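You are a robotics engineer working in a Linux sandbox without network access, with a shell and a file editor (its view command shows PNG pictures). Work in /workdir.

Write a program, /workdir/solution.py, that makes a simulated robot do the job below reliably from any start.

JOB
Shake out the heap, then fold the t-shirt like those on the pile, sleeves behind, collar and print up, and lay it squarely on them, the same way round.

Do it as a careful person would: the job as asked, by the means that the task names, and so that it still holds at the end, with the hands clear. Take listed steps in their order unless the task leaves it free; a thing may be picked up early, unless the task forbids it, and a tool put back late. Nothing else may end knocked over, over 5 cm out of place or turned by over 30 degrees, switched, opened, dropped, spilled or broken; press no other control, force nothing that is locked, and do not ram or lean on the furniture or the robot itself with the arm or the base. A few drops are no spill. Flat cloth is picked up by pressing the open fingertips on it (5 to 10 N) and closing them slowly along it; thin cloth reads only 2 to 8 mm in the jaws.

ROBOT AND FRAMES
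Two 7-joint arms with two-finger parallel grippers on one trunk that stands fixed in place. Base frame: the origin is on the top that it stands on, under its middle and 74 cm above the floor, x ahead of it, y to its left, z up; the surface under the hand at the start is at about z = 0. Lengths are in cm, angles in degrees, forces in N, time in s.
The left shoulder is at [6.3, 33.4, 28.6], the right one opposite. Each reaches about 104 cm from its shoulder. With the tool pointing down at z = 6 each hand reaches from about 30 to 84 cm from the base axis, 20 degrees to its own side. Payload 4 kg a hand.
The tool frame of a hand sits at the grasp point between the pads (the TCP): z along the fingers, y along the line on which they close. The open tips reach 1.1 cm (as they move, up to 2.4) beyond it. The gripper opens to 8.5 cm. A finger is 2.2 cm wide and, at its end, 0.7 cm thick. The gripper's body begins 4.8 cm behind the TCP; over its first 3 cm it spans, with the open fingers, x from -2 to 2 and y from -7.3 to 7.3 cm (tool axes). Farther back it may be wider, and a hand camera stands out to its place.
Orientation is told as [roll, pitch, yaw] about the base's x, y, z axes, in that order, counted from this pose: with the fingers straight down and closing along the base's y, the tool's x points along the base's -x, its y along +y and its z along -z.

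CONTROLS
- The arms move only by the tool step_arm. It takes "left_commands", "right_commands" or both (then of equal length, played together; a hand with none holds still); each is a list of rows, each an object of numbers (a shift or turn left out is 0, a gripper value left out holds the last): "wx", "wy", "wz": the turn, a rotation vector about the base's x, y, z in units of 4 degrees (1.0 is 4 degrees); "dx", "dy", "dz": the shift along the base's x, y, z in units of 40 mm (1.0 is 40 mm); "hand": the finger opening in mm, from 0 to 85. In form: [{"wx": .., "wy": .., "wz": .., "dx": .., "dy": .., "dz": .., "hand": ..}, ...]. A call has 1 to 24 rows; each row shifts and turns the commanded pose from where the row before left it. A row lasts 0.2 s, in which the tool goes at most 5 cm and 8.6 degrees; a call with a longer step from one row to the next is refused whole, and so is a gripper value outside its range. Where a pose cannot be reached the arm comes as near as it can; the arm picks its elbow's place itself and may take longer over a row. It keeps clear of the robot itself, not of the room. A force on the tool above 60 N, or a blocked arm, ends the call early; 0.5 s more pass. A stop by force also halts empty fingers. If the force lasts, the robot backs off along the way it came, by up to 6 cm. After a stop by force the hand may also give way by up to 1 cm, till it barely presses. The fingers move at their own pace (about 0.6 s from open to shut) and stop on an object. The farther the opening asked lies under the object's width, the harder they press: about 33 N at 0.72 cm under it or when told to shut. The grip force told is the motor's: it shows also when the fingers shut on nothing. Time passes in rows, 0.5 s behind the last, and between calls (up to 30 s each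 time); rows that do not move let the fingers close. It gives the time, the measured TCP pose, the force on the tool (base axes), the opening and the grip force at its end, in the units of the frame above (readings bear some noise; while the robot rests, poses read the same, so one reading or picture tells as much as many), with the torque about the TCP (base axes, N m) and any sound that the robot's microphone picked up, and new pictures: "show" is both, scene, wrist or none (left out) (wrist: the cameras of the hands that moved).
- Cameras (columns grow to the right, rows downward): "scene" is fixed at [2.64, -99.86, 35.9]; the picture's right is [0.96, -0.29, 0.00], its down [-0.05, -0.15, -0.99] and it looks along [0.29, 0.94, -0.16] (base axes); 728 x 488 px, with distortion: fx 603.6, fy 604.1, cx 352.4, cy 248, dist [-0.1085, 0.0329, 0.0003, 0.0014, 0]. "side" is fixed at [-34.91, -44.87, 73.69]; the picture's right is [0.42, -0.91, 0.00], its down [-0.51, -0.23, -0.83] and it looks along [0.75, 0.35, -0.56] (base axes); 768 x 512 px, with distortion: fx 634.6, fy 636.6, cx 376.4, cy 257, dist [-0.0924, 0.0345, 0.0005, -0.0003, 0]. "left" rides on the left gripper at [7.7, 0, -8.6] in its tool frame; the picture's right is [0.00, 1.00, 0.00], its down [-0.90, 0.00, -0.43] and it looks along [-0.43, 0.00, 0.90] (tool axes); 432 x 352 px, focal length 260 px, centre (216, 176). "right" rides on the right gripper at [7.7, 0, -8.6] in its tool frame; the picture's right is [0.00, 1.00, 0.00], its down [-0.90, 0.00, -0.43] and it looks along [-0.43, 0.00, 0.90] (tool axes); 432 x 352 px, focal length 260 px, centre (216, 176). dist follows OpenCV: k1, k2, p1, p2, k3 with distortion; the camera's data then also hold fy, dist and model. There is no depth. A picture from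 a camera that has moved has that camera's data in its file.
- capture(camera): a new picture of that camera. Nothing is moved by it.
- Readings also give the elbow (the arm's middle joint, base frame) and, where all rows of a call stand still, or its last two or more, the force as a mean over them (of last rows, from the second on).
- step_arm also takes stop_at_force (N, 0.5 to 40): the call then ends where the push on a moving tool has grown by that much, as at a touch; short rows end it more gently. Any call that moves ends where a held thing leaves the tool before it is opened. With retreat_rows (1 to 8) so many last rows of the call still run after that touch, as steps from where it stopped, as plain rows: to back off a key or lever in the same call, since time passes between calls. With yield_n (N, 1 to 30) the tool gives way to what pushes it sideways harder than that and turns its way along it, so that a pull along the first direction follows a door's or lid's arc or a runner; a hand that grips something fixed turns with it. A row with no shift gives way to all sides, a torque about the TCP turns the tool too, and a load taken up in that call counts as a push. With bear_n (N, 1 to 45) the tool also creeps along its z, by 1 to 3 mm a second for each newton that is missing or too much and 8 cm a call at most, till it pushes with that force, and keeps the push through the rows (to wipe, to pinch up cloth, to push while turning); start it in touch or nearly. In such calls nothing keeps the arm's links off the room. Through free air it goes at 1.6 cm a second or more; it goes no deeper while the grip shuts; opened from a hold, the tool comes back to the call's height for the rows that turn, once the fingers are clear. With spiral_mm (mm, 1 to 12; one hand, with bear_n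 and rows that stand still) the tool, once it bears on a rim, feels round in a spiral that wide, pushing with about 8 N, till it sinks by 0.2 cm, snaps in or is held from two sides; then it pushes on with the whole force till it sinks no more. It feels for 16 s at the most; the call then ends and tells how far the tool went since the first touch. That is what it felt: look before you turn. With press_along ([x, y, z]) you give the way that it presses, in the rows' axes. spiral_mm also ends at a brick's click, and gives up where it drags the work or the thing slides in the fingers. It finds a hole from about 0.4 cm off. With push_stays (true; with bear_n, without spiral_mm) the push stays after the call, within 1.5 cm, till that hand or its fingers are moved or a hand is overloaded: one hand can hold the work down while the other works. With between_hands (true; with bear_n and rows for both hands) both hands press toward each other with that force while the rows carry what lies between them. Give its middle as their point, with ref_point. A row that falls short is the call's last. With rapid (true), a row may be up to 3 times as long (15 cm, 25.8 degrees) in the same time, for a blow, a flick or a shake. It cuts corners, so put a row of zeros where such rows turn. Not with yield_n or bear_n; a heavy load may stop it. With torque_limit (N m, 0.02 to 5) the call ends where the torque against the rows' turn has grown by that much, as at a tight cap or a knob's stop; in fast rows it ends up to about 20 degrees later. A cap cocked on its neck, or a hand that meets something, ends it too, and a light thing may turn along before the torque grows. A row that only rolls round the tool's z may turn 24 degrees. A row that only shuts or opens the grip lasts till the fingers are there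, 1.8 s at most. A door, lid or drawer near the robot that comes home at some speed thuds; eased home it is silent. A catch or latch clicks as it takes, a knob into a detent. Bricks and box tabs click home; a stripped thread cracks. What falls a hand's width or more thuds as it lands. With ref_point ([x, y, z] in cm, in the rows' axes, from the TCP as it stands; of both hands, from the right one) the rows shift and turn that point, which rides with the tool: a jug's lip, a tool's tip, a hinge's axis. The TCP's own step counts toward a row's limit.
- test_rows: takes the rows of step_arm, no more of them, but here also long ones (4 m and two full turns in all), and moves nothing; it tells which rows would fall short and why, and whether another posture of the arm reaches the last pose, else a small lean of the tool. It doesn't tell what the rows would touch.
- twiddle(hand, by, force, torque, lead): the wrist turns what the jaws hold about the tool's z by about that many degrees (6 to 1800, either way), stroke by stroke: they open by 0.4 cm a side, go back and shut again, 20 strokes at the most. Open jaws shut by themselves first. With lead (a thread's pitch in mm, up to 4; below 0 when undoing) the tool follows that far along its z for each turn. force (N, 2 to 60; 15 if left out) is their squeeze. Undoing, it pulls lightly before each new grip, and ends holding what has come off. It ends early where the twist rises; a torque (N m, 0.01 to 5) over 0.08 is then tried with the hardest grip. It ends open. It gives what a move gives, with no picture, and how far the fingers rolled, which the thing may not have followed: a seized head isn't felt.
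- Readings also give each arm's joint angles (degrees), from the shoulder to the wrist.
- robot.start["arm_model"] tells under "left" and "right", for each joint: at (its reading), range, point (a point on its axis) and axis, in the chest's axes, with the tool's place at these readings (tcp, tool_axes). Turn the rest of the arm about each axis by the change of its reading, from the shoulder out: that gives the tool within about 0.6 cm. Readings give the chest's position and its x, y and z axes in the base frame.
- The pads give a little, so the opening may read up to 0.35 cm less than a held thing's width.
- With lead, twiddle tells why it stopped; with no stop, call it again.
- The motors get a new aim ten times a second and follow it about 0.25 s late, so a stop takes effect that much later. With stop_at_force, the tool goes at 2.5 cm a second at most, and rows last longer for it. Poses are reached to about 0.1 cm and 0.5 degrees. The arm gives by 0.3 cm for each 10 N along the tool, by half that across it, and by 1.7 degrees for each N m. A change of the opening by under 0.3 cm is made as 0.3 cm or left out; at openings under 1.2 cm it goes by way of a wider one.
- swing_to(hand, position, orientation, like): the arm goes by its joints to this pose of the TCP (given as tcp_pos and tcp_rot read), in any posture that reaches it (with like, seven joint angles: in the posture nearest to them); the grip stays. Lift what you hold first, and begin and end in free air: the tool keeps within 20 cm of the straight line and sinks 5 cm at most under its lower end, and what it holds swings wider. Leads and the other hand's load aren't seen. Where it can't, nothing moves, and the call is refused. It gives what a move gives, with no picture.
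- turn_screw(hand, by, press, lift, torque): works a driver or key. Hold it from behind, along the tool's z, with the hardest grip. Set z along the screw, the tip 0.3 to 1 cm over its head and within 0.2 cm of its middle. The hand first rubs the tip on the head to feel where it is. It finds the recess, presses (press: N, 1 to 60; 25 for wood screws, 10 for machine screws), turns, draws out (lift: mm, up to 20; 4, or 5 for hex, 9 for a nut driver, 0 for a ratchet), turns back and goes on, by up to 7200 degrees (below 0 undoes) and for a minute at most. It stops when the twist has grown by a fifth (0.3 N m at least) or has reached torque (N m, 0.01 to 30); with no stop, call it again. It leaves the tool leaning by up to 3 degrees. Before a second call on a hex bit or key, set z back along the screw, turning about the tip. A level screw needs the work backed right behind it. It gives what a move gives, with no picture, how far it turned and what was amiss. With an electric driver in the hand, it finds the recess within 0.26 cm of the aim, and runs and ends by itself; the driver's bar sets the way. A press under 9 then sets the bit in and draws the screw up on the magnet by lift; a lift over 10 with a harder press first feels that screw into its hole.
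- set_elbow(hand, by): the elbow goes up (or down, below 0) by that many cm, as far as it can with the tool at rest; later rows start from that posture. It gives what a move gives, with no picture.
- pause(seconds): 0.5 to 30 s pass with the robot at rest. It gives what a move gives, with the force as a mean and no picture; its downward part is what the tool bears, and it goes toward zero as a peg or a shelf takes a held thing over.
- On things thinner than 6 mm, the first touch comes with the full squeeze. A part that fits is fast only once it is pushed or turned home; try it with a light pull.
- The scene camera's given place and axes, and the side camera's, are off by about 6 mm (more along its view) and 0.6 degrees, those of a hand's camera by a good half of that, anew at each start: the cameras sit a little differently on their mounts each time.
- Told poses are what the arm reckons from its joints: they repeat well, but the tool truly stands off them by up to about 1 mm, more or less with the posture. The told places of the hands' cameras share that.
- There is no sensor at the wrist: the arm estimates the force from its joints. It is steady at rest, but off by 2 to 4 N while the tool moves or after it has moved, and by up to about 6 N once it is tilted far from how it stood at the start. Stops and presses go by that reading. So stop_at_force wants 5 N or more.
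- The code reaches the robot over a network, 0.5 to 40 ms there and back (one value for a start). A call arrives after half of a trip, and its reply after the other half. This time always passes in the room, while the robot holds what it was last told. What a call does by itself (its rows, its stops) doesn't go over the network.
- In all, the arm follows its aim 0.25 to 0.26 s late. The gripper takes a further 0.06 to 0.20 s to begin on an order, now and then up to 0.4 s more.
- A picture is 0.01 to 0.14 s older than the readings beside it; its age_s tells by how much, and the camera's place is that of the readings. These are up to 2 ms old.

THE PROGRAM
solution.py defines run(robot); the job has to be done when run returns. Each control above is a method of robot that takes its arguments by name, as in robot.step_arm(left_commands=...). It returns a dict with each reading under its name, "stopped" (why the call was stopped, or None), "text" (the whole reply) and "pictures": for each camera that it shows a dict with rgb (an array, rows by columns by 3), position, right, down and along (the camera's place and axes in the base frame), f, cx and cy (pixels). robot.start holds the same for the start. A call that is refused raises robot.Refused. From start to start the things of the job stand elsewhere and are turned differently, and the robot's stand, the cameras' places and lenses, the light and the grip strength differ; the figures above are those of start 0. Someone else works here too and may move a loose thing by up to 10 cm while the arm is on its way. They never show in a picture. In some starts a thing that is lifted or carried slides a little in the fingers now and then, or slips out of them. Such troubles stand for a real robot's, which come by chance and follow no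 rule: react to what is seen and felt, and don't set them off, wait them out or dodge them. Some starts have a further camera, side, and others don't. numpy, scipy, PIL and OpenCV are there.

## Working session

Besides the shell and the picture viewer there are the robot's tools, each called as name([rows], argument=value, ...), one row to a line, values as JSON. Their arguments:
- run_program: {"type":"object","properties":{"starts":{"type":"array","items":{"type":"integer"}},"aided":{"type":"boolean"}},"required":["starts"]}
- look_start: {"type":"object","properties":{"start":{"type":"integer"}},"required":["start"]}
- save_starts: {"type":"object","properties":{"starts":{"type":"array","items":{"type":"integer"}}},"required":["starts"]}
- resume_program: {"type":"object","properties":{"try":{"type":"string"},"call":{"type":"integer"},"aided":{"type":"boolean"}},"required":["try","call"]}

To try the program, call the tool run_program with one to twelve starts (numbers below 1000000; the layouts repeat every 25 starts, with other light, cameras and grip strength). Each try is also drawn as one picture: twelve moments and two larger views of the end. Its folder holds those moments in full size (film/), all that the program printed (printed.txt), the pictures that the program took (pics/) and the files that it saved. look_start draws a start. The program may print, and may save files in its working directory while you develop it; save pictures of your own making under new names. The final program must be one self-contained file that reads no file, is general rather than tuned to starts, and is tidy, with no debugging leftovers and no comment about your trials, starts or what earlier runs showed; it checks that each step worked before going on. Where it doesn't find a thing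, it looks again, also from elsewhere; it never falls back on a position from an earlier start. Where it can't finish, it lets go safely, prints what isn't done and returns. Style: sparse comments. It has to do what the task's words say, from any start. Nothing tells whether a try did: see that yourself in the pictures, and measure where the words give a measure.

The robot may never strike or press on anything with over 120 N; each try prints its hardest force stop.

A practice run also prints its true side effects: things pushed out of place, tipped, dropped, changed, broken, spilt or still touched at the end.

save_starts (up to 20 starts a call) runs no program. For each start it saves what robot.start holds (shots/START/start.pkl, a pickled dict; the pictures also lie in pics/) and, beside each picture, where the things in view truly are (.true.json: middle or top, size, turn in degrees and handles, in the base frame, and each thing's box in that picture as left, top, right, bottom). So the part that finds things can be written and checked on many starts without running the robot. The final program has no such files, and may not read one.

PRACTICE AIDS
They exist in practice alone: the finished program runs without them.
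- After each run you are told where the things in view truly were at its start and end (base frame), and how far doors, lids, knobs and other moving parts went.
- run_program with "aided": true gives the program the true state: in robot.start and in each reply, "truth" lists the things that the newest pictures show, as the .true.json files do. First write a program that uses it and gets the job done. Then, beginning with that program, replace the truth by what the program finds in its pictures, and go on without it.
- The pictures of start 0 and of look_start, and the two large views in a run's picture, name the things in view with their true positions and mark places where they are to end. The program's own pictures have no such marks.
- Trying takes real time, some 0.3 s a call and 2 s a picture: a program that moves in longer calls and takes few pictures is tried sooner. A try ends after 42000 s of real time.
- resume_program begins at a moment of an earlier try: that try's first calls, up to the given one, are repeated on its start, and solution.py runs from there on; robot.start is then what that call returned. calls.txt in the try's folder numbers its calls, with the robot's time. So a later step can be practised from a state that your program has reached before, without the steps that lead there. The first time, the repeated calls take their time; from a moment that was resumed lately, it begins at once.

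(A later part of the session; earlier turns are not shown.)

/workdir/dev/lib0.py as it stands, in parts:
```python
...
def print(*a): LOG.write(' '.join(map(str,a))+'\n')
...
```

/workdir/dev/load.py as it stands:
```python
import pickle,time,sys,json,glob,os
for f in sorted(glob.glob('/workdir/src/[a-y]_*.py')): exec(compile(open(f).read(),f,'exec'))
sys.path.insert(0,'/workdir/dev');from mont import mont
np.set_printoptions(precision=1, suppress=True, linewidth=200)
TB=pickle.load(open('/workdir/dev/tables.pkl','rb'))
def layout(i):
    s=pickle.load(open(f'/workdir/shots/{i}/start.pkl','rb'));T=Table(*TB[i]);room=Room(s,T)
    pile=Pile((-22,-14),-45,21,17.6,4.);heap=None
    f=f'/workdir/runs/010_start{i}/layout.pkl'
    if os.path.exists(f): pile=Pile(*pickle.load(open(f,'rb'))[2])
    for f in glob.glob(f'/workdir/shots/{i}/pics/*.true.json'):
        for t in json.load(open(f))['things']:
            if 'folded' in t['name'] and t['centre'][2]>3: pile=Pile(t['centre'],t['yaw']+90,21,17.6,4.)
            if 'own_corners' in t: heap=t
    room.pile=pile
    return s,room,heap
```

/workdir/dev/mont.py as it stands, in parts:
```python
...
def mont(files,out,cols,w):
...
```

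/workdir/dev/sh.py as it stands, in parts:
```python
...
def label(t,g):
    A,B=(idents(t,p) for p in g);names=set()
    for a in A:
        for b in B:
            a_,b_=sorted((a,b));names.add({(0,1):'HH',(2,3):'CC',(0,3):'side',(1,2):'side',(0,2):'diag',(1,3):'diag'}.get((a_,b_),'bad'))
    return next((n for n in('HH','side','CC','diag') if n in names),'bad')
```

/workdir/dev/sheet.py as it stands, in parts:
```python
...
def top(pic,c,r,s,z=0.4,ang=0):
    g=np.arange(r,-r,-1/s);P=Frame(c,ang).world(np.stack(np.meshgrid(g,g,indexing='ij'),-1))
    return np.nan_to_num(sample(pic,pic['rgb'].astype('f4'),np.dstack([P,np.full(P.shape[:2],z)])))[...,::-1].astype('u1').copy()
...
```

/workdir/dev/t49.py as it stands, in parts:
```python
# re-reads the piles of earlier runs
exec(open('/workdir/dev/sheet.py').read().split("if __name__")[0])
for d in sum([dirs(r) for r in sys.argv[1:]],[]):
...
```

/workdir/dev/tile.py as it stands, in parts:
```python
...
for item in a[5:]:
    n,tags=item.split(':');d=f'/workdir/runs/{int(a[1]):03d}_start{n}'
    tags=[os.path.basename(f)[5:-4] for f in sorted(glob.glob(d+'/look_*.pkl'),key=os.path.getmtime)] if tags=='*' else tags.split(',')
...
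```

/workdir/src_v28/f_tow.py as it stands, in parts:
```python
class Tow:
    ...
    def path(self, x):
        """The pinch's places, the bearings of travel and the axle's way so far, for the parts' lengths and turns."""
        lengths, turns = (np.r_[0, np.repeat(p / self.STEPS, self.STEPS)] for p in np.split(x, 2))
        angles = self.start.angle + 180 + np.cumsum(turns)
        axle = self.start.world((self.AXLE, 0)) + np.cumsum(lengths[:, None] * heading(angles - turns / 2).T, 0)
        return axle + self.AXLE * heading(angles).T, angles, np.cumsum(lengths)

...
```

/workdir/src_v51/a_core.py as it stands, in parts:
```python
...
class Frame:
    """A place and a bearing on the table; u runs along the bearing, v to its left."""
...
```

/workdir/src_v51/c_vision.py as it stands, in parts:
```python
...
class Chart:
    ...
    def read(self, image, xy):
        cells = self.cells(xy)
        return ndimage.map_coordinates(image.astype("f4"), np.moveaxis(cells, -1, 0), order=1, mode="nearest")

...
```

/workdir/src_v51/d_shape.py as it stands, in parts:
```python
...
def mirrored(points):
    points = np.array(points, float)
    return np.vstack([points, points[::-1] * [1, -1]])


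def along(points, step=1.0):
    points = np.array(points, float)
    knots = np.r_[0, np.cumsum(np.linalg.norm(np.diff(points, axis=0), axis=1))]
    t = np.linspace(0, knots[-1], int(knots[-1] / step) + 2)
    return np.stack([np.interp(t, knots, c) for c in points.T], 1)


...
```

run_program(starts=[912,913,914,915,916,917,918,919,920,921,922,923])

```text
start 912: the program ran to its end; ended at 563 s after 255 calls; force stops 0; side effects: none; picture: runs/051_start912/film.png
truly, at the start (base frame, cm): rumpled teal t-shirt middle [12.7, 14.4, 3.2], its own corners (two of the hem, then the upper outer ends) [[5.3, 17.2, 0.1], [12.3, 15.0, 0.1], [13.3, 3.3, 0.1], [10.8, 23.6, 0.1]], the middle of its top edge [19.5, 8.9, 0.5], 20% lying open
truly, at the end (base frame, cm): rumpled teal t-shirt middle [-18.5, -13.2, 6.0], its own corners (two of the hem, then the upper outer ends) [[-13.6, -17.9, 6.1], [-14.5, -16.4, 5.4], [-19.2, -21.0, 5.9], [-10.8, -14.0, 5.7]], the middle of its top edge [-11.4, -22.5, 4.8], 28% lying open; folded teal t-shirt middle [-17.6, -14.1, 3.6], turned -148.0 degrees; folded teal t-shirt middle [-17.7, -14.0, 1.5], turned -150.0 degrees; shirt board middle [-17.5, -13.8, 0.3], turned -149.0 degrees

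start 913: the program ran to its end; ended at 359 s after 170 calls; force stops 0; side effects: none; picture: runs/051_start913/film.png
truly, at the start (base frame, cm): rumpled teal t-shirt middle [13.9, -9.2, 3.2], its own corners (two of the hem, then the upper outer ends) [[9.2, -15.6, 0.1], [13.2, -9.5, 0.1], [24.7, -11.7, 0.1], [4.5, -8.6, 0.1]], the middle of its top edge [21.0, -4.2, 0.5], 21% lying open; folded teal t-shirt middle [37.0, -39.0, 3.6], turned -43.0 degrees; folded teal t-shirt middle [36.6, -38.8, 1.5], turned -46.0 degrees; shirt board middle [36.6, -39.0, 0.3], turned -45.0 degrees
truly, at the end (base frame, cm): rumpled teal t-shirt middle [35.3, -39.7, 6.0], its own corners (two of the hem, then the upper outer ends) [[42.5, -32.7, 6.0], [44.1, -34.9, 5.9], [38.5, -47.6, 5.7], [29.0, -33.9, 5.0]], the middle of its top edge [43.2, -32.2, 5.7], 26% lying open; folded teal t-shirt middle [37.0, -39.0, 3.6], turned -43.0 degrees; folded teal t-shirt middle [36.6, -38.8, 1.5], turned -46.0 degrees; shirt board middle [36.6, -39.0, 0.3], turned -45.0 degrees

start 914: the program ran to its end; ended at 427 s after 190 calls; force stops 0; side effects: none; picture: runs/051_start914/film.png
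truly, at the start (base frame, cm): rumpled teal t-shirt middle [26.1, -9.4, 3.2], its own corners (two of the hem, then the upper outer ends) [[18.2, -8.8, 0.1], [25.5, -9.0, 0.1], [29.6, -19.9, 0.1], [21.8, -1.0, 0.1]], the middle of its top edge [34.1, -12.9, 0.5], 21% lying open; folded teal t-shirt middle [13.1, -56.4, 3.6], turned -76.0 degrees
truly, at the end (base frame, cm): rumpled teal t-shirt middle [12.0, -56.8, 6.2], its own corners (two of the hem, then the upper outer ends) [[18.7, -54.1, 6.5], [19.5, -56.4, 5.8], [16.1, -62.9, 5.4], [14.8, -54.1, 6.8]], the middle of its top edge [22.6, -55.3, 4.8], 25% lying open; folded teal t-shirt middle [13.2, -56.5, 3.6], turned -76.0 degrees; folded teal t-shirt middle [13.1, -55.5, 1.5], turned -79.0 degrees; shirt board middle [12.9, -56.2, 0.3], turned -77.0 degrees

start 915: the program ran to its end; ended at 370 s after 176 calls; force stops 0; side effects: none; picture: runs/051_start915/film.png
truly, at the start (base frame, cm): rumpled teal t-shirt middle [6.2, -18.6, 3.2], its own corners (two of the hem, then the upper outer ends) [[1.7, -25.2, 0.1], [5.5, -19.0, 0.1], [17.0, -20.8, 0.1], [-3.3, -18.3, 0.1]], the middle of its top edge [13.1, -13.4, 0.5], 20% lying open; folded teal t-shirt middle [38.8, -49.6, 3.6], turned -42.0 degrees; folded teal t-shirt middle [38.4, -49.3, 1.5], turned -44.0 degrees; shirt board middle [38.3, -49.7, 0.3], turned -43.0 degrees
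truly, at the end (base frame, cm): rumpled teal t-shirt middle [36.9, -51.1, 6.1], its own corners (two of the hem, then the upper outer ends) [[40.7, -45.6, 5.6], [42.7, -47.2, 6.5], [40.8, -54.6, 5.6], [36.0, -43.6, 6.9]], the middle of its top edge [45.3, -43.6, 4.8], 28% lying open; folded teal t-shirt middle [38.7, -49.6, 3.6], turned -42.0 degrees; folded teal t-shirt middle [38.4, -49.3, 1.5], turned -44.0 degrees; shirt board middle [38.3, -49.7, 0.3], turned -43.0 degrees

start 916: the program ran to its end; ended at 380 s after 176 calls; force stops 0; side effects: none; picture: runs/051_start916/film.png
truly, at the start (base frame, cm): rumpled teal t-shirt middle [16.1, -14.7, 3.2], its own corners (two of the hem, then the upper outer ends) [[9.4, -19.0, 0.1], [15.3, -14.8, 0.1], [25.2, -21.0, 0.1], [7.5, -10.7, 0.1]], the middle of its top edge [24.5, -12.7, 0.5], 21% lying open; folded teal t-shirt middle [38.3, -40.2, 3.6], turned -40.0 degrees; folded teal t-shirt middle [37.9, -39.7, 1.5], turned -43.0 degrees; shirt board middle [37.8, -40.2, 0.3], turned -41.0 degrees
truly, at the end (base frame, cm): rumpled teal t-shirt middle [35.6, -40.8, 6.0], its own corners (two of the hem, then the upper outer ends) [[39.0, -34.0, 6.0], [40.3, -34.1, 5.6], [41.5, -45.8, 5.4], [33.2, -33.1, 6.2]], the middle of its top edge [43.4, -33.2, 4.8], 26% lying open; folded teal t-shirt middle [38.3, -40.2, 3.6], turned -40.0 degrees; folded teal t-shirt middle [37.9, -39.7, 1.5], turned -43.0 degrees; shirt board middle [37.8, -40.2, 0.3], turned -41.0 degrees

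start 917: the program ran to its end; ended at 356 s after 165 calls; force stops 0; side effects: none; picture: runs/051_start917/film.png
truly, at the start (base frame, cm): rumpled teal t-shirt middle [19.7, -21.1, 3.2], its own corners (two of the hem, then the upper outer ends) [[13.8, -26.4, 0.1], [19.0, -21.3, 0.1], [29.7, -25.9, 0.1], [10.7, -18.5, 0.1]], the middle of its top edge [27.8, -17.8, 0.5], 21% lying open; folded teal t-shirt middle [42.3, -55.2, 3.6], turned -69.0 degrees; folded teal t-shirt middle [41.6, -54.7, 1.5], turned -72.0 degrees; shirt board middle [42.0, -55.0, 0.3], turned -70.0 degrees
truly, at the end (base frame, cm): rumpled teal t-shirt middle [40.9, -56.0, 6.1], its own corners (two of the hem, then the upper outer ends) [[44.7, -53.3, 7.6], [48.1, -54.6, 5.9], [48.4, -60.2, 6.1], [40.6, -49.0, 6.3]], the middle of its top edge [52.0, -52.5, 4.8], 27% lying open; folded teal t-shirt middle [42.3, -55.2, 3.6], turned -69.0 degrees; folded teal t-shirt middle [41.6, -54.7, 1.5], turned -72.0 degrees; shirt board middle [42.0, -55.0, 0.3], turned -70.0 degrees

start 918: the program ran to its end; ended at 3018 s after 1464 calls; force stops 0; side effects: none; picture: runs/051_start918/film.png
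truly, at the start (base frame, cm): rumpled teal t-shirt middle [22.3, 16.2, 3.2], its own corners (two of the hem, then the upper outer ends) [[15.9, 20.9, 0.1], [22.0, 16.9, 0.1], [19.8, 5.5, 0.1], [23.0, 25.7, 0.1]], the middle of its top edge [27.3, 9.1, 0.5], 21% lying open
truly, at the end (base frame, cm): rumpled teal t-shirt middle [-19.7, -13.4, 6.1], its own corners (two of the hem, then the upper outer ends) [[-12.5, -12.8, 5.6], [-14.7, -15.8, 5.7], [-17.2, -19.8, 6.7], [-13.8, -7.6, 5.5]], the middle of its top edge [-7.7, -17.3, 5.1], 30% lying open; folded teal t-shirt middle [-17.7, -14.9, 3.6], turned -111.0 degrees; folded teal t-shirt middle [-17.7, -14.5, 1.5], turned -114.0 degrees; shirt board middle [-17.8, -14.5, 0.3], turned -113.0 degrees

start 919: the program ran to its end; ended at 449 s after 213 calls; force stops 0; side effects: none; picture: runs/051_start919/film.png
truly, at the start (base frame, cm): rumpled teal t-shirt middle [14.0, 6.4, 3.2], its own corners (two of the hem, then the upper outer ends) [[8.0, 11.6, 0.1], [13.8, 7.1, 0.1], [10.6, -4.1, 0.1], [15.5, 15.7, 0.1]], the middle of its top edge [18.4, -1.1, 0.5], 21% lying open
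truly, at the end (base frame, cm): rumpled teal t-shirt middle [-21.8, -17.1, 6.0], its own corners (two of the hem, then the upper outer ends) [[-17.9, -23.8, 6.0], [-19.2, -24.8, 5.4], [-26.5, -22.3, 5.5], [-14.6, -18.7, 5.6]], the middle of its top edge [-17.0, -27.0, 4.8], 27% lying open; folded teal t-shirt middle [-20.8, -18.4, 3.6], turned -154.0 degrees; folded teal t-shirt middle [-20.6, -17.9, 1.5], turned -156.0 degrees; shirt board middle [-20.7, -18.0, 0.3], turned -155.0 degrees

start 920: the program ran to its end; ended at 1397 s after 632 calls; force stops 0; side effects: none; picture: runs/051_start920/film.png
truly, at the start (base frame, cm): rumpled teal t-shirt middle [14.2, 4.9, 3.2], its own corners (two of the hem, then the upper outer ends) [[7.6, 9.3, 0.1], [13.8, 5.6, 0.1], [12.1, -6.0, 0.1], [14.5, 14.3, 0.1]], the middle of its top edge [19.4, -2.1, 0.5], 20% lying open
truly, at the end (base frame, cm): rumpled teal t-shirt middle [-20.8, -15.1, 5.9], its own corners (two of the hem, then the upper outer ends) [[-17.2, -19.6, 6.3], [-19.4, -19.9, 6.3], [-18.4, -21.1, 4.7], [-12.3, -18.9, 5.4]], the middle of its top edge [-15.2, -26.7, 4.8], 31% lying open; folded teal t-shirt middle [-19.6, -16.9, 3.6], turned -157.0 degrees; folded teal t-shirt middle [-19.2, -16.2, 1.5], turned -159.0 degrees; shirt board middle [-19.4, -16.5, 0.3], turned -158.0 degrees

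start 921: the program ran to its end; ended at 400 s after 192 calls; force stops 0; side effects: none; picture: runs/051_start921/film.png
truly, at the start (base frame, cm): rumpled teal t-shirt middle [19.7, 14.4, 3.2], its own corners (two of the hem, then the upper outer ends) [[14.9, 20.7, 0.1], [19.6, 15.2, 0.1], [14.4, 4.7, 0.1], [22.9, 23.3, 0.1]], the middle of its top edge [22.7, 6.2, 0.5], 21% lying open
truly, at the end (base frame, cm): rumpled teal t-shirt middle [-19.4, -14.7, 6.1], its own corners (two of the hem, then the upper outer ends) [[-13.1, -15.0, 5.6], [-13.7, -17.0, 5.6], [-17.2, -18.9, 5.9], [-13.7, -10.0, 5.9]], the middle of its top edge [-8.8, -19.2, 4.8], 28% lying open; folded teal t-shirt middle [-17.4, -15.7, 3.6], turned -111.0 degrees; folded teal t-shirt middle [-17.6, -15.4, 1.5], turned -113.0 degrees; shirt board middle [-17.6, -15.3, 0.3], turned -112.0 degrees

start 922: the program ran to its end; ended at 1095 s after 525 calls; force stops 0; side effects: none; picture: runs/051_start922/film.png
truly, at the start (base frame, cm): rumpled teal t-shirt middle [14.9, 5.9, 3.2], its own corners (two of the hem, then the upper outer ends) [[9.2, 11.5, 0.1], [14.7, 6.6, 0.1], [10.9, -4.4, 0.1], [16.9, 15.2, 0.1]], the middle of its top edge [18.8, -1.8, 0.5], 21% lying open
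truly, at the end (base frame, cm): rumpled teal t-shirt middle [-23.0, -14.4, 6.0], its own corners (two of the hem, then the upper outer ends) [[-14.2, -13.6, 5.9], [-15.1, -16.6, 5.8], [-20.9, -14.1, 5.4], [-17.4, -8.3, 5.8]], the middle of its top edge [-12.8, -17.5, 4.8], 28% lying open; folded teal t-shirt middle [-21.5, -15.2, 3.6], turned -104.0 degrees; folded teal t-shirt middle [-21.9, -15.0, 1.5], turned -106.0 degrees; shirt board middle [-21.7, -14.8, 0.3], turned -105.0 degrees

start 923: the program ran to its end; ended at 404 s after 188 calls; force stops 0; side effects: none; picture: runs/051_start923/film.png
truly, at the start (base frame, cm): rumpled teal t-shirt middle [25.3, -8.7, 3.2], its own corners (two of the hem, then the upper outer ends) [[17.5, -7.4, 0.1], [24.7, -8.2, 0.1], [28.0, -19.4, 0.1], [21.6, 0.0, 0.1]], the middle of its top edge [33.0, -12.7, 0.5], 21% lying open; folded teal t-shirt middle [18.1, -55.8, 3.6], turned -100.0 degrees; folded teal t-shirt middle [17.9, -55.9, 1.5], turned -103.0 degrees; shirt board middle [17.9, -55.4, 0.3], turned -101.0 degrees
truly, at the end (base frame, cm): rumpled teal t-shirt middle [15.8, -55.4, 5.9], its own corners (two of the hem, then the upper outer ends) [[21.8, -56.2, 5.3], [20.5, -58.8, 5.3], [20.5, -57.7, 5.9], [24.2, -51.0, 5.1]], the middle of its top edge [27.8, -58.3, 4.8], 29% lying open; folded teal t-shirt middle [18.1, -55.8, 3.6], turned -100.0 degrees; folded teal t-shirt middle [17.9, -55.9, 1.5], turned -103.0 degrees; shirt board middle [17.9, -55.4, 0.3], turned -101.0 degrees
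```

```bash
cd /workdir; for d in runs/051_*; do echo $d $(cat $d/printed.txt) $(ls $d/pics/*.png | wc -l) $(stat -c '%y' $d | cut -c12-19); done; ls runs/051_start913/pics | tail -12; cat runs/051_start913/pics/$(ls runs/051_start913/pics | grep json | tail -1); tail -30 runs/051_start913/calls.txt; sed -n 1,25p dev/sheet.py
```

```text
runs/051_start912 56 20:54:30
runs/051_start913 44 20:44:07
runs/051_start914 46 20:52:29
runs/051_start915 44 20:46:08
runs/051_start916 44 20:48:31
runs/051_start917 44 20:48:09
runs/051_start918 279 00:02:43
runs/051_start919 50 20:51:02
runs/051_start920 123 22:06:31
runs/051_start921 47 20:47:32
runs/051_start922 106 21:42:15
runs/051_start923 46 20:52:03
169_left.json
169_left.png
170_right.json
170_right.png
188_right.json
188_right.png
192_left.json
192_left.png
197_right.json
197_right.png
200_right.json
200_right.png
{"position": [44.9, -45.54, 46.12], "right": [-0.4998, -0.866, -0.0172], "down": [-0.8484, 0.4854, 0.2111], "along": [-0.1744, 0.1201, -0.9773], "f": 260.2, "cx": 216.0, "cy": 176.0, "age_s": 0.025}141 305.8 s swing_to
142 305.9 s capture
143 306.0 s capture
144 306.1 s test_rows
145 310.7 s step_arm
146 316.6 s step_arm
147 318.4 s step_arm
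148 320.5 s step_arm
149 324.2 s step_arm
150 325.2 s pause
151 326.7 s swing_to
152 329.9 s step_arm
153 331.0 s step_arm
154 332.0 s step_arm
155 335.0 s step_arm
156 338.3 s step_arm
157 341.7 s step_arm
158 342.7 s pause
159 342.7 s capture
160 346.9 s step_arm
161 349.9 s step_arm
162 350.9 s pause
163 350.9 s capture
164 352.2 s step_arm
165 356.0 s step_arm
166 357.0 s pause
167 357.0 s capture
168 358.2 s step_arm
169 359.2 s pause
170 359.3 s capture
# sheet.py RUN tags(comma) [half-size cm] [px per cm] [cols] [starts]: top views at the looks
exec(open('/workdir/dev/load.py').read())
def getview(d,i):
    q,png,poses,own,tb=pickle.load(open(f'{d}/v{i:03d}.pkl','rb'));q['rgb']=cv2.imdecode(png,1);return q,poses,own,tb
def top(pic,c,r,s,z=0.4,ang=0):
    g=np.arange(r,-r,-1/s);P=Frame(c,ang).world(np.stack(np.meshgrid(g,g,indexing='ij'),-1))
    return np.nan_to_num(sample(pic,pic['rgb'].astype('f4'),np.dstack([P,np.full(P.shape[:2],z)])))[...,::-1].astype('u1').copy()
def dirs(run): return sorted(glob.glob(f'/workdir/runs/{int(run):03d}_start*'),key=lambda d:int(d.split('start')[-1]))
if __name__=='__main__':
    a=sys.argv;r=float(a[3]) if len(a)>3 else 30;s=float(a[4]) if len(a)>4 else 4;ims=[]
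    for d in dirs(a[1]):
        if len(a)>6 and d.split('start')[-1] not in a[6].split(','): continue
        for tag in a[2].split(','):
            f=f'{d}/look_{tag}.pkl'
            if not os.path.exists(f): continue
            i,t,c=pickle.load(open(f,'rb'));im=top(getview(d,i)[0],c,r,s)
            im=np.clip(im*(200/max(np.percentile(im,97),1)),0,255).astype('u1')
            for k,p in enumerate(t.get('own_corners',[])+[t.get('neck',[0,0,0])]): cv2.circle(im,(int((r-p[1]+c[1])*s),int((r-p[0]+c[0])*s)),2,[(0,0,255),(255,0,255),(0,255,255)][k//2],-1)
            cv2.putText(im,d.split('start')[-1]+':'+tag,(2,14),0,.5,(0,0,255),1);ims.append(im)
    mont(ims,'/workdir/dev/a.png',int(a[5]) if len(a)>5 else 6,ims[0].shape[1])
```

```bash
cd /workdir; cat > dev/fin.py <<'E'
# fin.py RUN start,x,y,turn ... : before/after top views of the pile from the final build's survey pictures
exec(open('/workdir/dev/sheet.py').read().split("if __name__")[0])
def pics(d):
    out=[]
    for f in sorted(glob.glob(d+'/pics/*.png'),key=lambda f:int(os.path.basename(f).split('_')[0])):
        if f.endswith(('left.png','right.png')):
            q={k:(np.array(v) if isinstance(v,list) else v) for k,v in json.load(open(f[:-4]+'.json')).items()};q['file']=f;out.append(q)
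    return out
def load(q): return dict(q,rgb=cv2.imread(q['file'])[...,::-1])
if __name__=='__main__':
  a=sys.argv;ims=[];r,s=16,12
  for item in a[2:]:
    n,x,y,t=item.split(',');d=f'/workdir/runs/{int(a[1]):03d}_start{n}';P=pics(d);F=Frame((float(x),float(y)),float(t)+90)
    for k in (1,3):
        im=top(load(P[k-4]),F.centre,r,s,6.0,F.angle);im=np.clip(im*(205/max(np.percentile(im,97),1)),0,255).astype('u1')
        px=lambda uv:((r-np.atleast_2d(uv)[:,::-1])*s).astype('i4')
        cv2.polylines(im,[px(mirrored([(-11.45,9.45),(11.45,9.45)]))],True,(0,0,255),1)
        for m in (-2.5,2.5):
            for p in px(along(mirrored([(-11.45-m,0),(-11.45-m,9.45+m),(11.45+m,9.45+m),(11.45+m,0)]),1.5)): cv2.circle(im,tuple(map(int,p)),1,(255,255,255),-1)
        cv2.putText(im,f'{n}:{k}',(2,14),0,.5,(0,0,255),1);ims.append(im)
  mont(ims,'/workdir/dev/a.png',4,ims[0].shape[1])
E
python3 dev/fin.py 51 912,-17.6,-14.1,-148 913,37,-39,-43 914,13.2,-56.5,-76 915,38.7,-49.6,-42 916,38.3,-40.2,-40 917,42.3,-55.2,-69; cp dev/a.png dev/a1.png
python3 dev/fin.py 51 918,-17.7,-14.9,-111 919,-20.8,-18.4,-154 920,-19.6,-16.9,-157 921,-17.4,-15.7,-111 922,-21.5,-15.2,-104 923,18.1,-55.8,-100
```

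```text
(no output)
```

View /workdir/dev/a1.png

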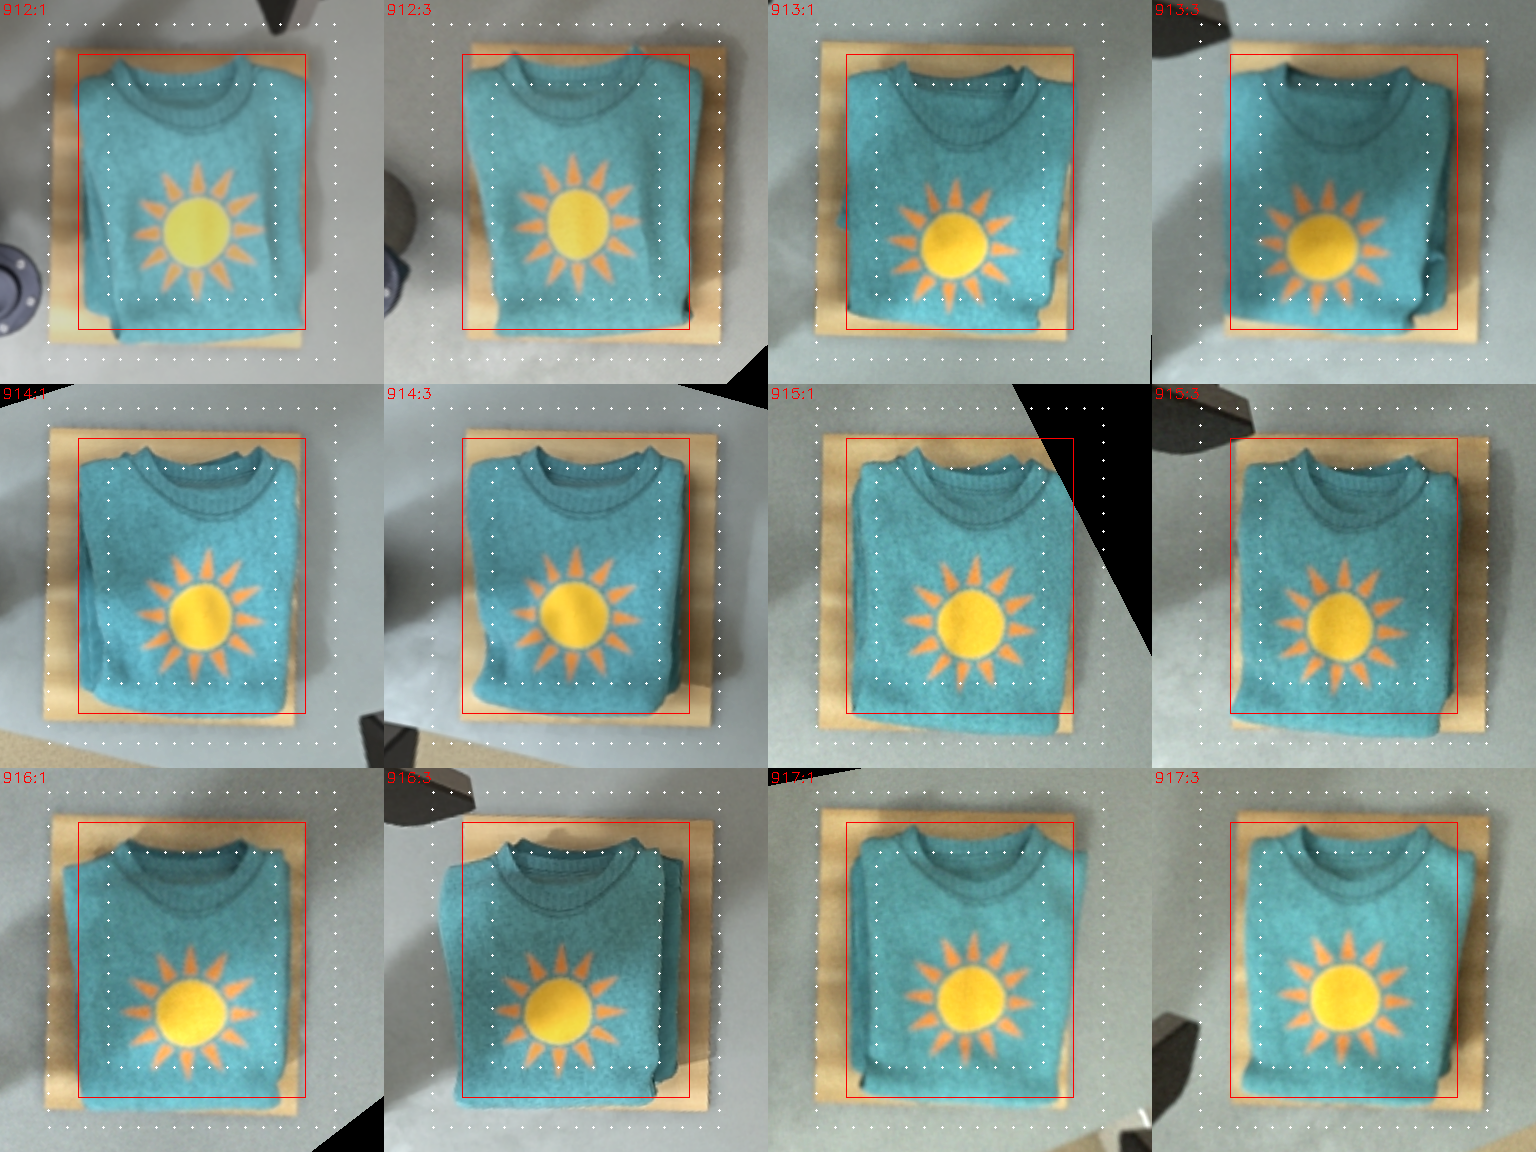

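View /workdir/dev/a.png

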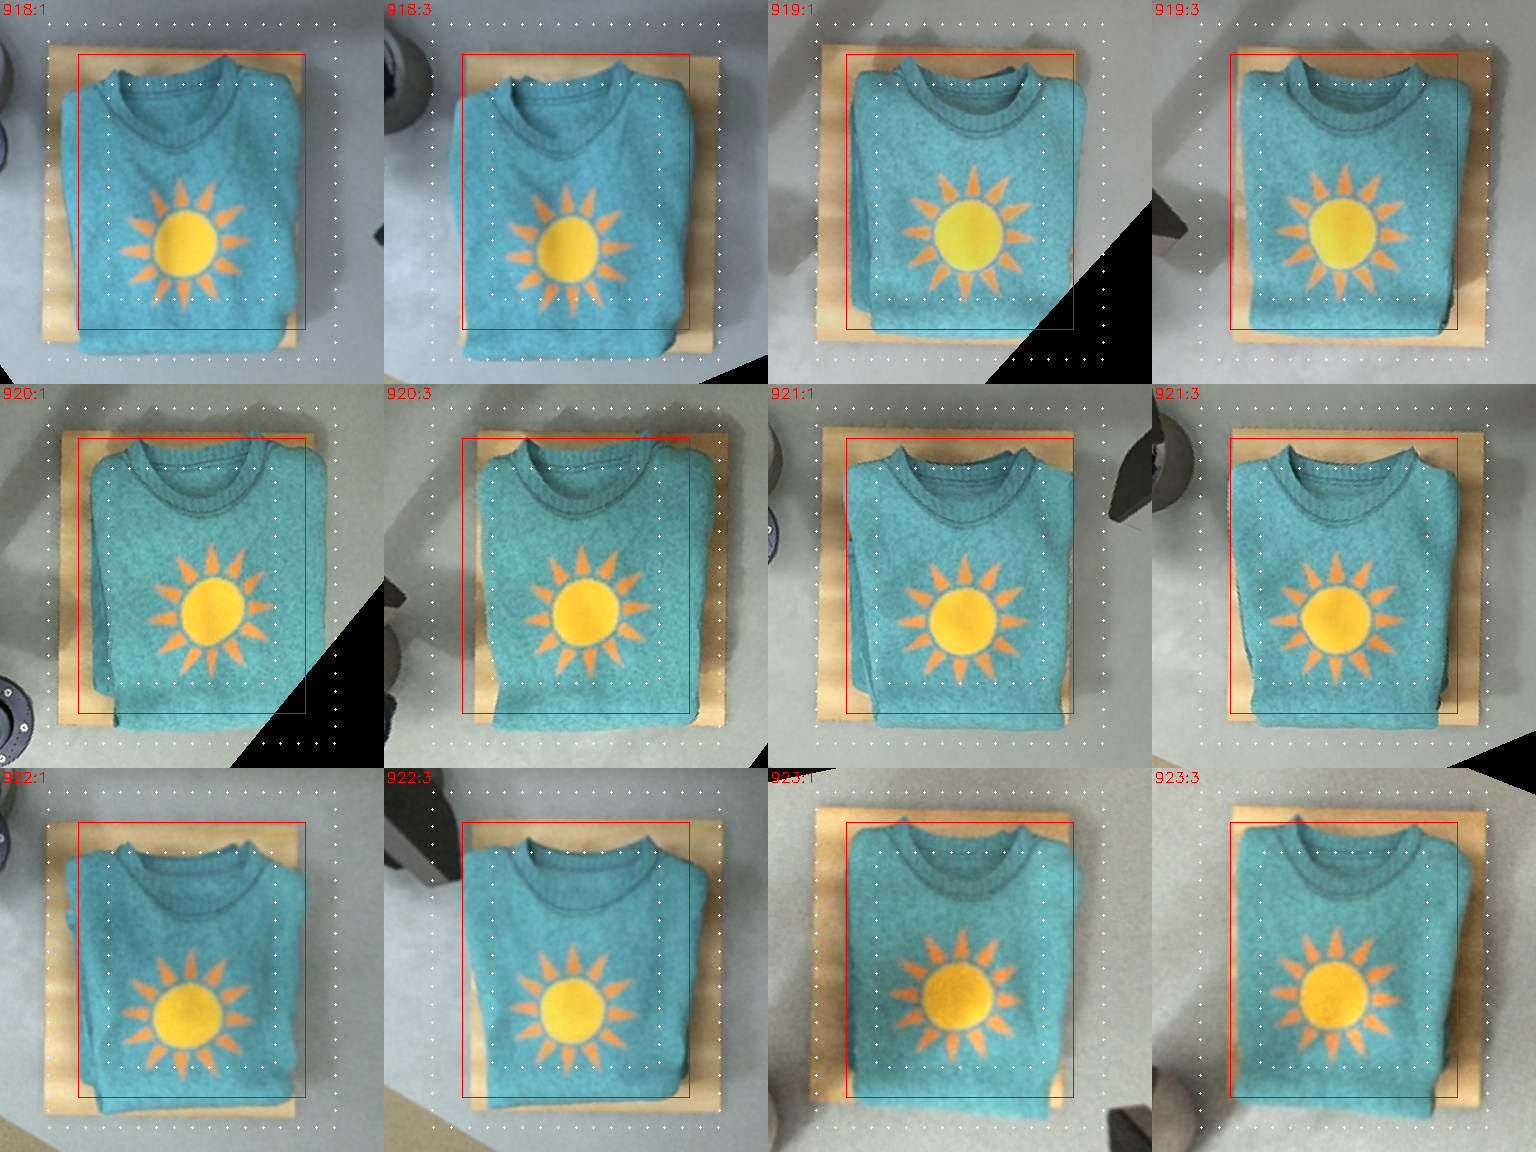

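```bash
cd /workdir; cat > dev/fin2.py <<'E'
exec(open('/workdir/dev/fin.py').read().split("\nif __name__")[0])
a=sys.argv;ims=[];r,s=16,10
for item in a[2:]:
    n,x,y,t=item.split(',');d=f'/workdir/runs/{int(a[1]):03d}_start{n}';P=pics(d);F=Frame((float(x),float(y)),float(t)+90);R=np.zeros((2,4))
    for k in range(4):
        q=P[k-4];b=min(P[-14:-4],key=lambda p:np.linalg.norm(p['position']-q['position']));pair=[]
        for j,p in enumerate((b,q)):
            im=top(load(p),F.centre,r,s,4.5,F.angle);f=cv2.GaussianBlur(im,(0,0),1).astype('f4')+1
            g=np.log(f[...,1]/f[...,2]);c=np.median(g[90:120,120:200]);m=(g>0.55*c)&(f.sum(-1)>60)
            m=ndimage.binary_fill_holes(m);m=ndimage.binary_opening(m,iterations=1);L,_=ndimage.label(m);m=L==L[160,160]
            uv=r-np.argwhere(m)/s;R[j,k]=np.sort(uv@[(1,0),(0,1),(-1,0),(0,-1)][k])[-15]
            pair.append(np.clip(im*(205/max(np.percentile(im,97),1)),0,255).astype('u1'))
        if k==2:
            im=np.vstack([pair[0][190:],pair[1][190:]]);im[[int((r+11.45)*s)-190,int((r+11.45)*s)-60]]=(0,0,255);cv2.putText(im,n,(2,14),0,.5,(0,0,255),1);ims.append(im)
    print(n,'bare',R[0],'after',R[1],'over',R[1]-R[0],'size',R[0][:2]+R[0][2:],R[1][:2]+R[1][2:])
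mont(ims,'/workdir/dev/a.png',4,ims[0].shape[1])
E
echo 912,-17.6,-14.1,-148 913,37,-39,-43 914,13.2,-56.5,-76 915,38.7,-49.6,-42 916,38.3,-40.2,-40 917,42.3,-55.2,-69 918,-17.7,-14.9,-111 919,-20.8,-18.4,-154 920,-19.6,-16.9,-157 921,-17.4,-15.7,-111 922,-21.5,-15.2,-104 923,18.1,-55.8,-100 > dev/p51.txt; python3 dev/fin2.py 51 $(cat dev/p51.txt); grep -h SURVEY runs/050_*/log.txt | cut -c1-70
```

```text
912 bare [10.6  8.2 11.5  9.5] after [11.9  9.6 12.2 10.2] over [1.3 1.4 0.7 0.7] size [22.1 17.7] [24.1 19.8]
913 bare [10.8  9.  11.3  8.8] after [10.7  9.9 11.7  8.9] over [-0.1  0.9  0.4  0.1] size [22.1 17.8] [22.4 18.8]
914 bare [10.7  9.3 11.4  8.8] after [10.8  9.3 11.6  8.9] over [0.1 0.  0.2 0.1] size [22.1 18.1] [22.4 18.2]
915 bare [10.9  8.8 11.8  9.2] after [11.   8.8 13.3  9.5] over [0.1 0.  1.5 0.3] size [22.7 18. ] [24.3 18.3]
916 bare [10.3  9.  11.3  8.6] after [10.2 10.5 12.2  8.6] over [-0.1  1.5  0.9  0. ] size [21.6 17.6] [22.4 19.1]
917 bare [10.9  9.  11.3  9.1] after [11.1  9.  12.  10.7] over [0.2 0.  0.7 1.6] size [22.2 18.1] [23.1 19.7]
918 bare [ 9.8  9.1 12.1  9.1] after [10.8 10.9 13.8  9.7] over [1.  1.8 1.7 0.6] size [21.9 18.2] [24.6 20.6]
919 bare [10.9  9.  11.9  9.3] after [11.2  9.  12.3 10.3] over [0.3 0.  0.4 1. ] size [22.8 18.3] [23.5 19.3]
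920 bare [11.4  8.3 12.1  9.8] after [12.8  8.3 13.7 11.3] over [1.4 0.  1.6 1.5] size [23.5 18.1] [26.5 19.6]
921 bare [10.8  9.1 11.5  8.8] after [10.8  9.6 12.4  9.4] over [0.  0.5 0.9 0.6] size [22.3 17.9] [23.2 19. ]
922 bare [16.   9.5 11.8  9.4] after [16.  10.4 12.2 10.7] over [0.  0.9 0.4 1.3] size [27.8 18.9] [28.2 21.1]
923 bare [11.2  9.4 11.   8.9] after [11.9  9.5 13.1 10.3] over [0.7 0.1 2.1 1.4] size [22.2 18.3] [25.  19.8]
SURVEY over [ 0.3  0.7 -0.   0.6] shift [ 0.9 -0.8  3.8] bare [10.7  9
SURVEY over [ 0.   0.4  0.6 -0.1] shift [-0.3  1.7  3.1] bare [10.6  9
SURVEY over [1.1 0.3 0.6 1.7] shift [1.5 1.  3.8] bare [10.6  9.2 11.7
SURVEY over [-0.1  0.3  1.   0. ] shift [-0.4  0.8  3.8] bare [11.3  9
SURVEY over [0.2 0.  1.6 0.7] shift [ 0.9 -1.2  3.8] bare [10.3  9.8 1
SURVEY over [0.1 0.8 0.3 0.3] shift [ 0.5 -0.5  3.7] bare [10.4  9.9 1
SURVEY over [ 0.1  0.7  1.5 -0. ] shift [ 0.5 -0.9  3.9] bare [10.6  9
SURVEY over [ 0.7  0.5  1.  -0.1] shift [1.6 0.8 3.9] bare [10.4  9.2 
SURVEY over [ 0.8  0.2 -0.   1.2] shift [ 1.8 -1.4  3.5] bare [10.3  8
SURVEY over [ 0.2  0.5 -0.   0. ] shift [ 0.7 -0.3  3.8] bare [10.   9
SURVEY over [ 0.   0.7  0.6 -0. ] shift [0.5 0.5 4.3] bare [10.1  8.2 
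```

View /workdir/dev/a.png

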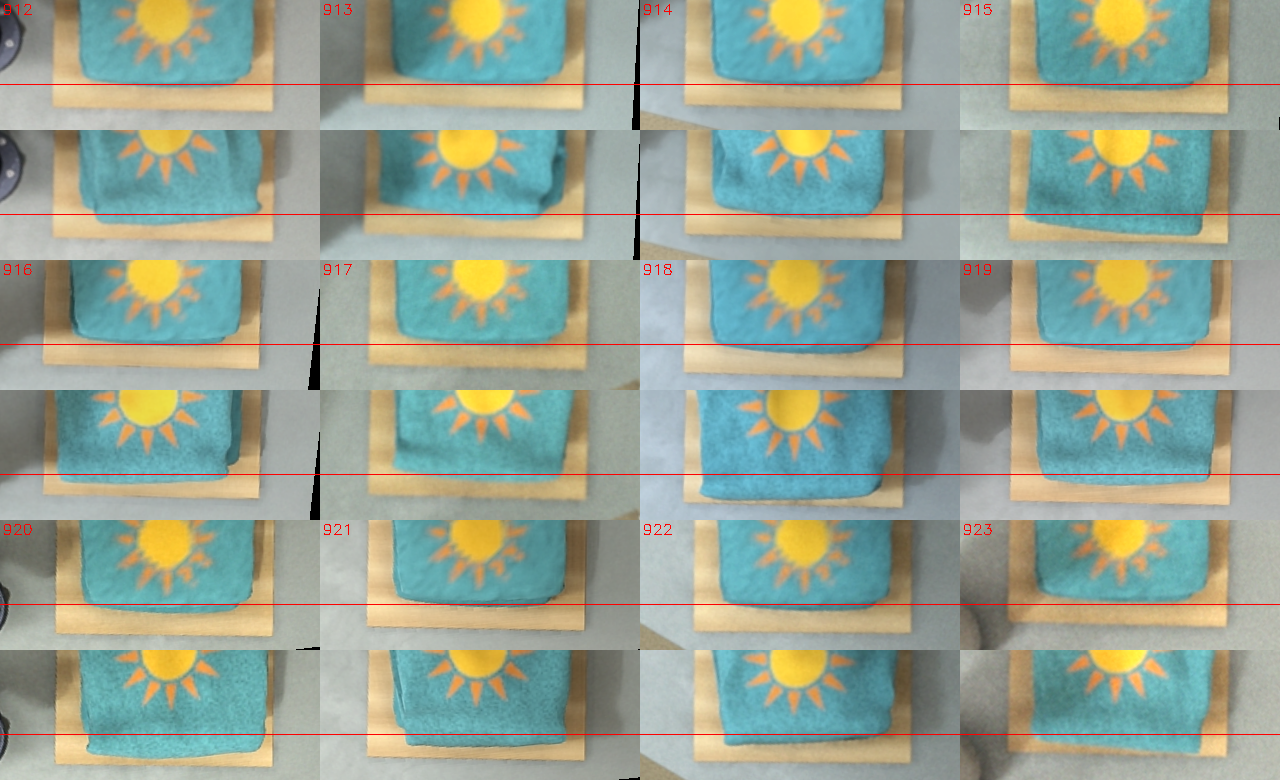

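```bash
cd /workdir; cat > dev/fin3.py <<'E'
# fin3.py RUN start [from to]: every look from high up, seen from above
exec(open('/workdir/dev/fin.py').read().split("\nif __name")[0])
a=sys.argv;d=f'/workdir/runs/{int(a[1]):03d}_start{a[2]}';P=pics(d);ims=[];r,s=30,2.9
for i,q in enumerate(P):
    if q['position'][2]<32 or (i+1<len(P) and P[i+1]['position'][2]>32): continue
    p=q['position']+(q['along']-.22*q['down'])*q['position'][2]/-(q['along']-.22*q['down'])[2]
    im=top(load(q),p[:2],r,s);im=np.clip(im*(205/max(np.percentile(im,97),1)),0,255).astype('u1')
    cv2.putText(im,f"{len(ims)} #{os.path.basename(q['file']).split('_')[0]} {p[0]:.0f},{p[1]:.0f}",(2,11),0,.38,(0,0,255),1);ims.append(im)
mont(ims,'/workdir/dev/a.png',9,ims[0].shape[1])
E
python3 dev/fin3.py 51 918
```

```text
(no output)
```

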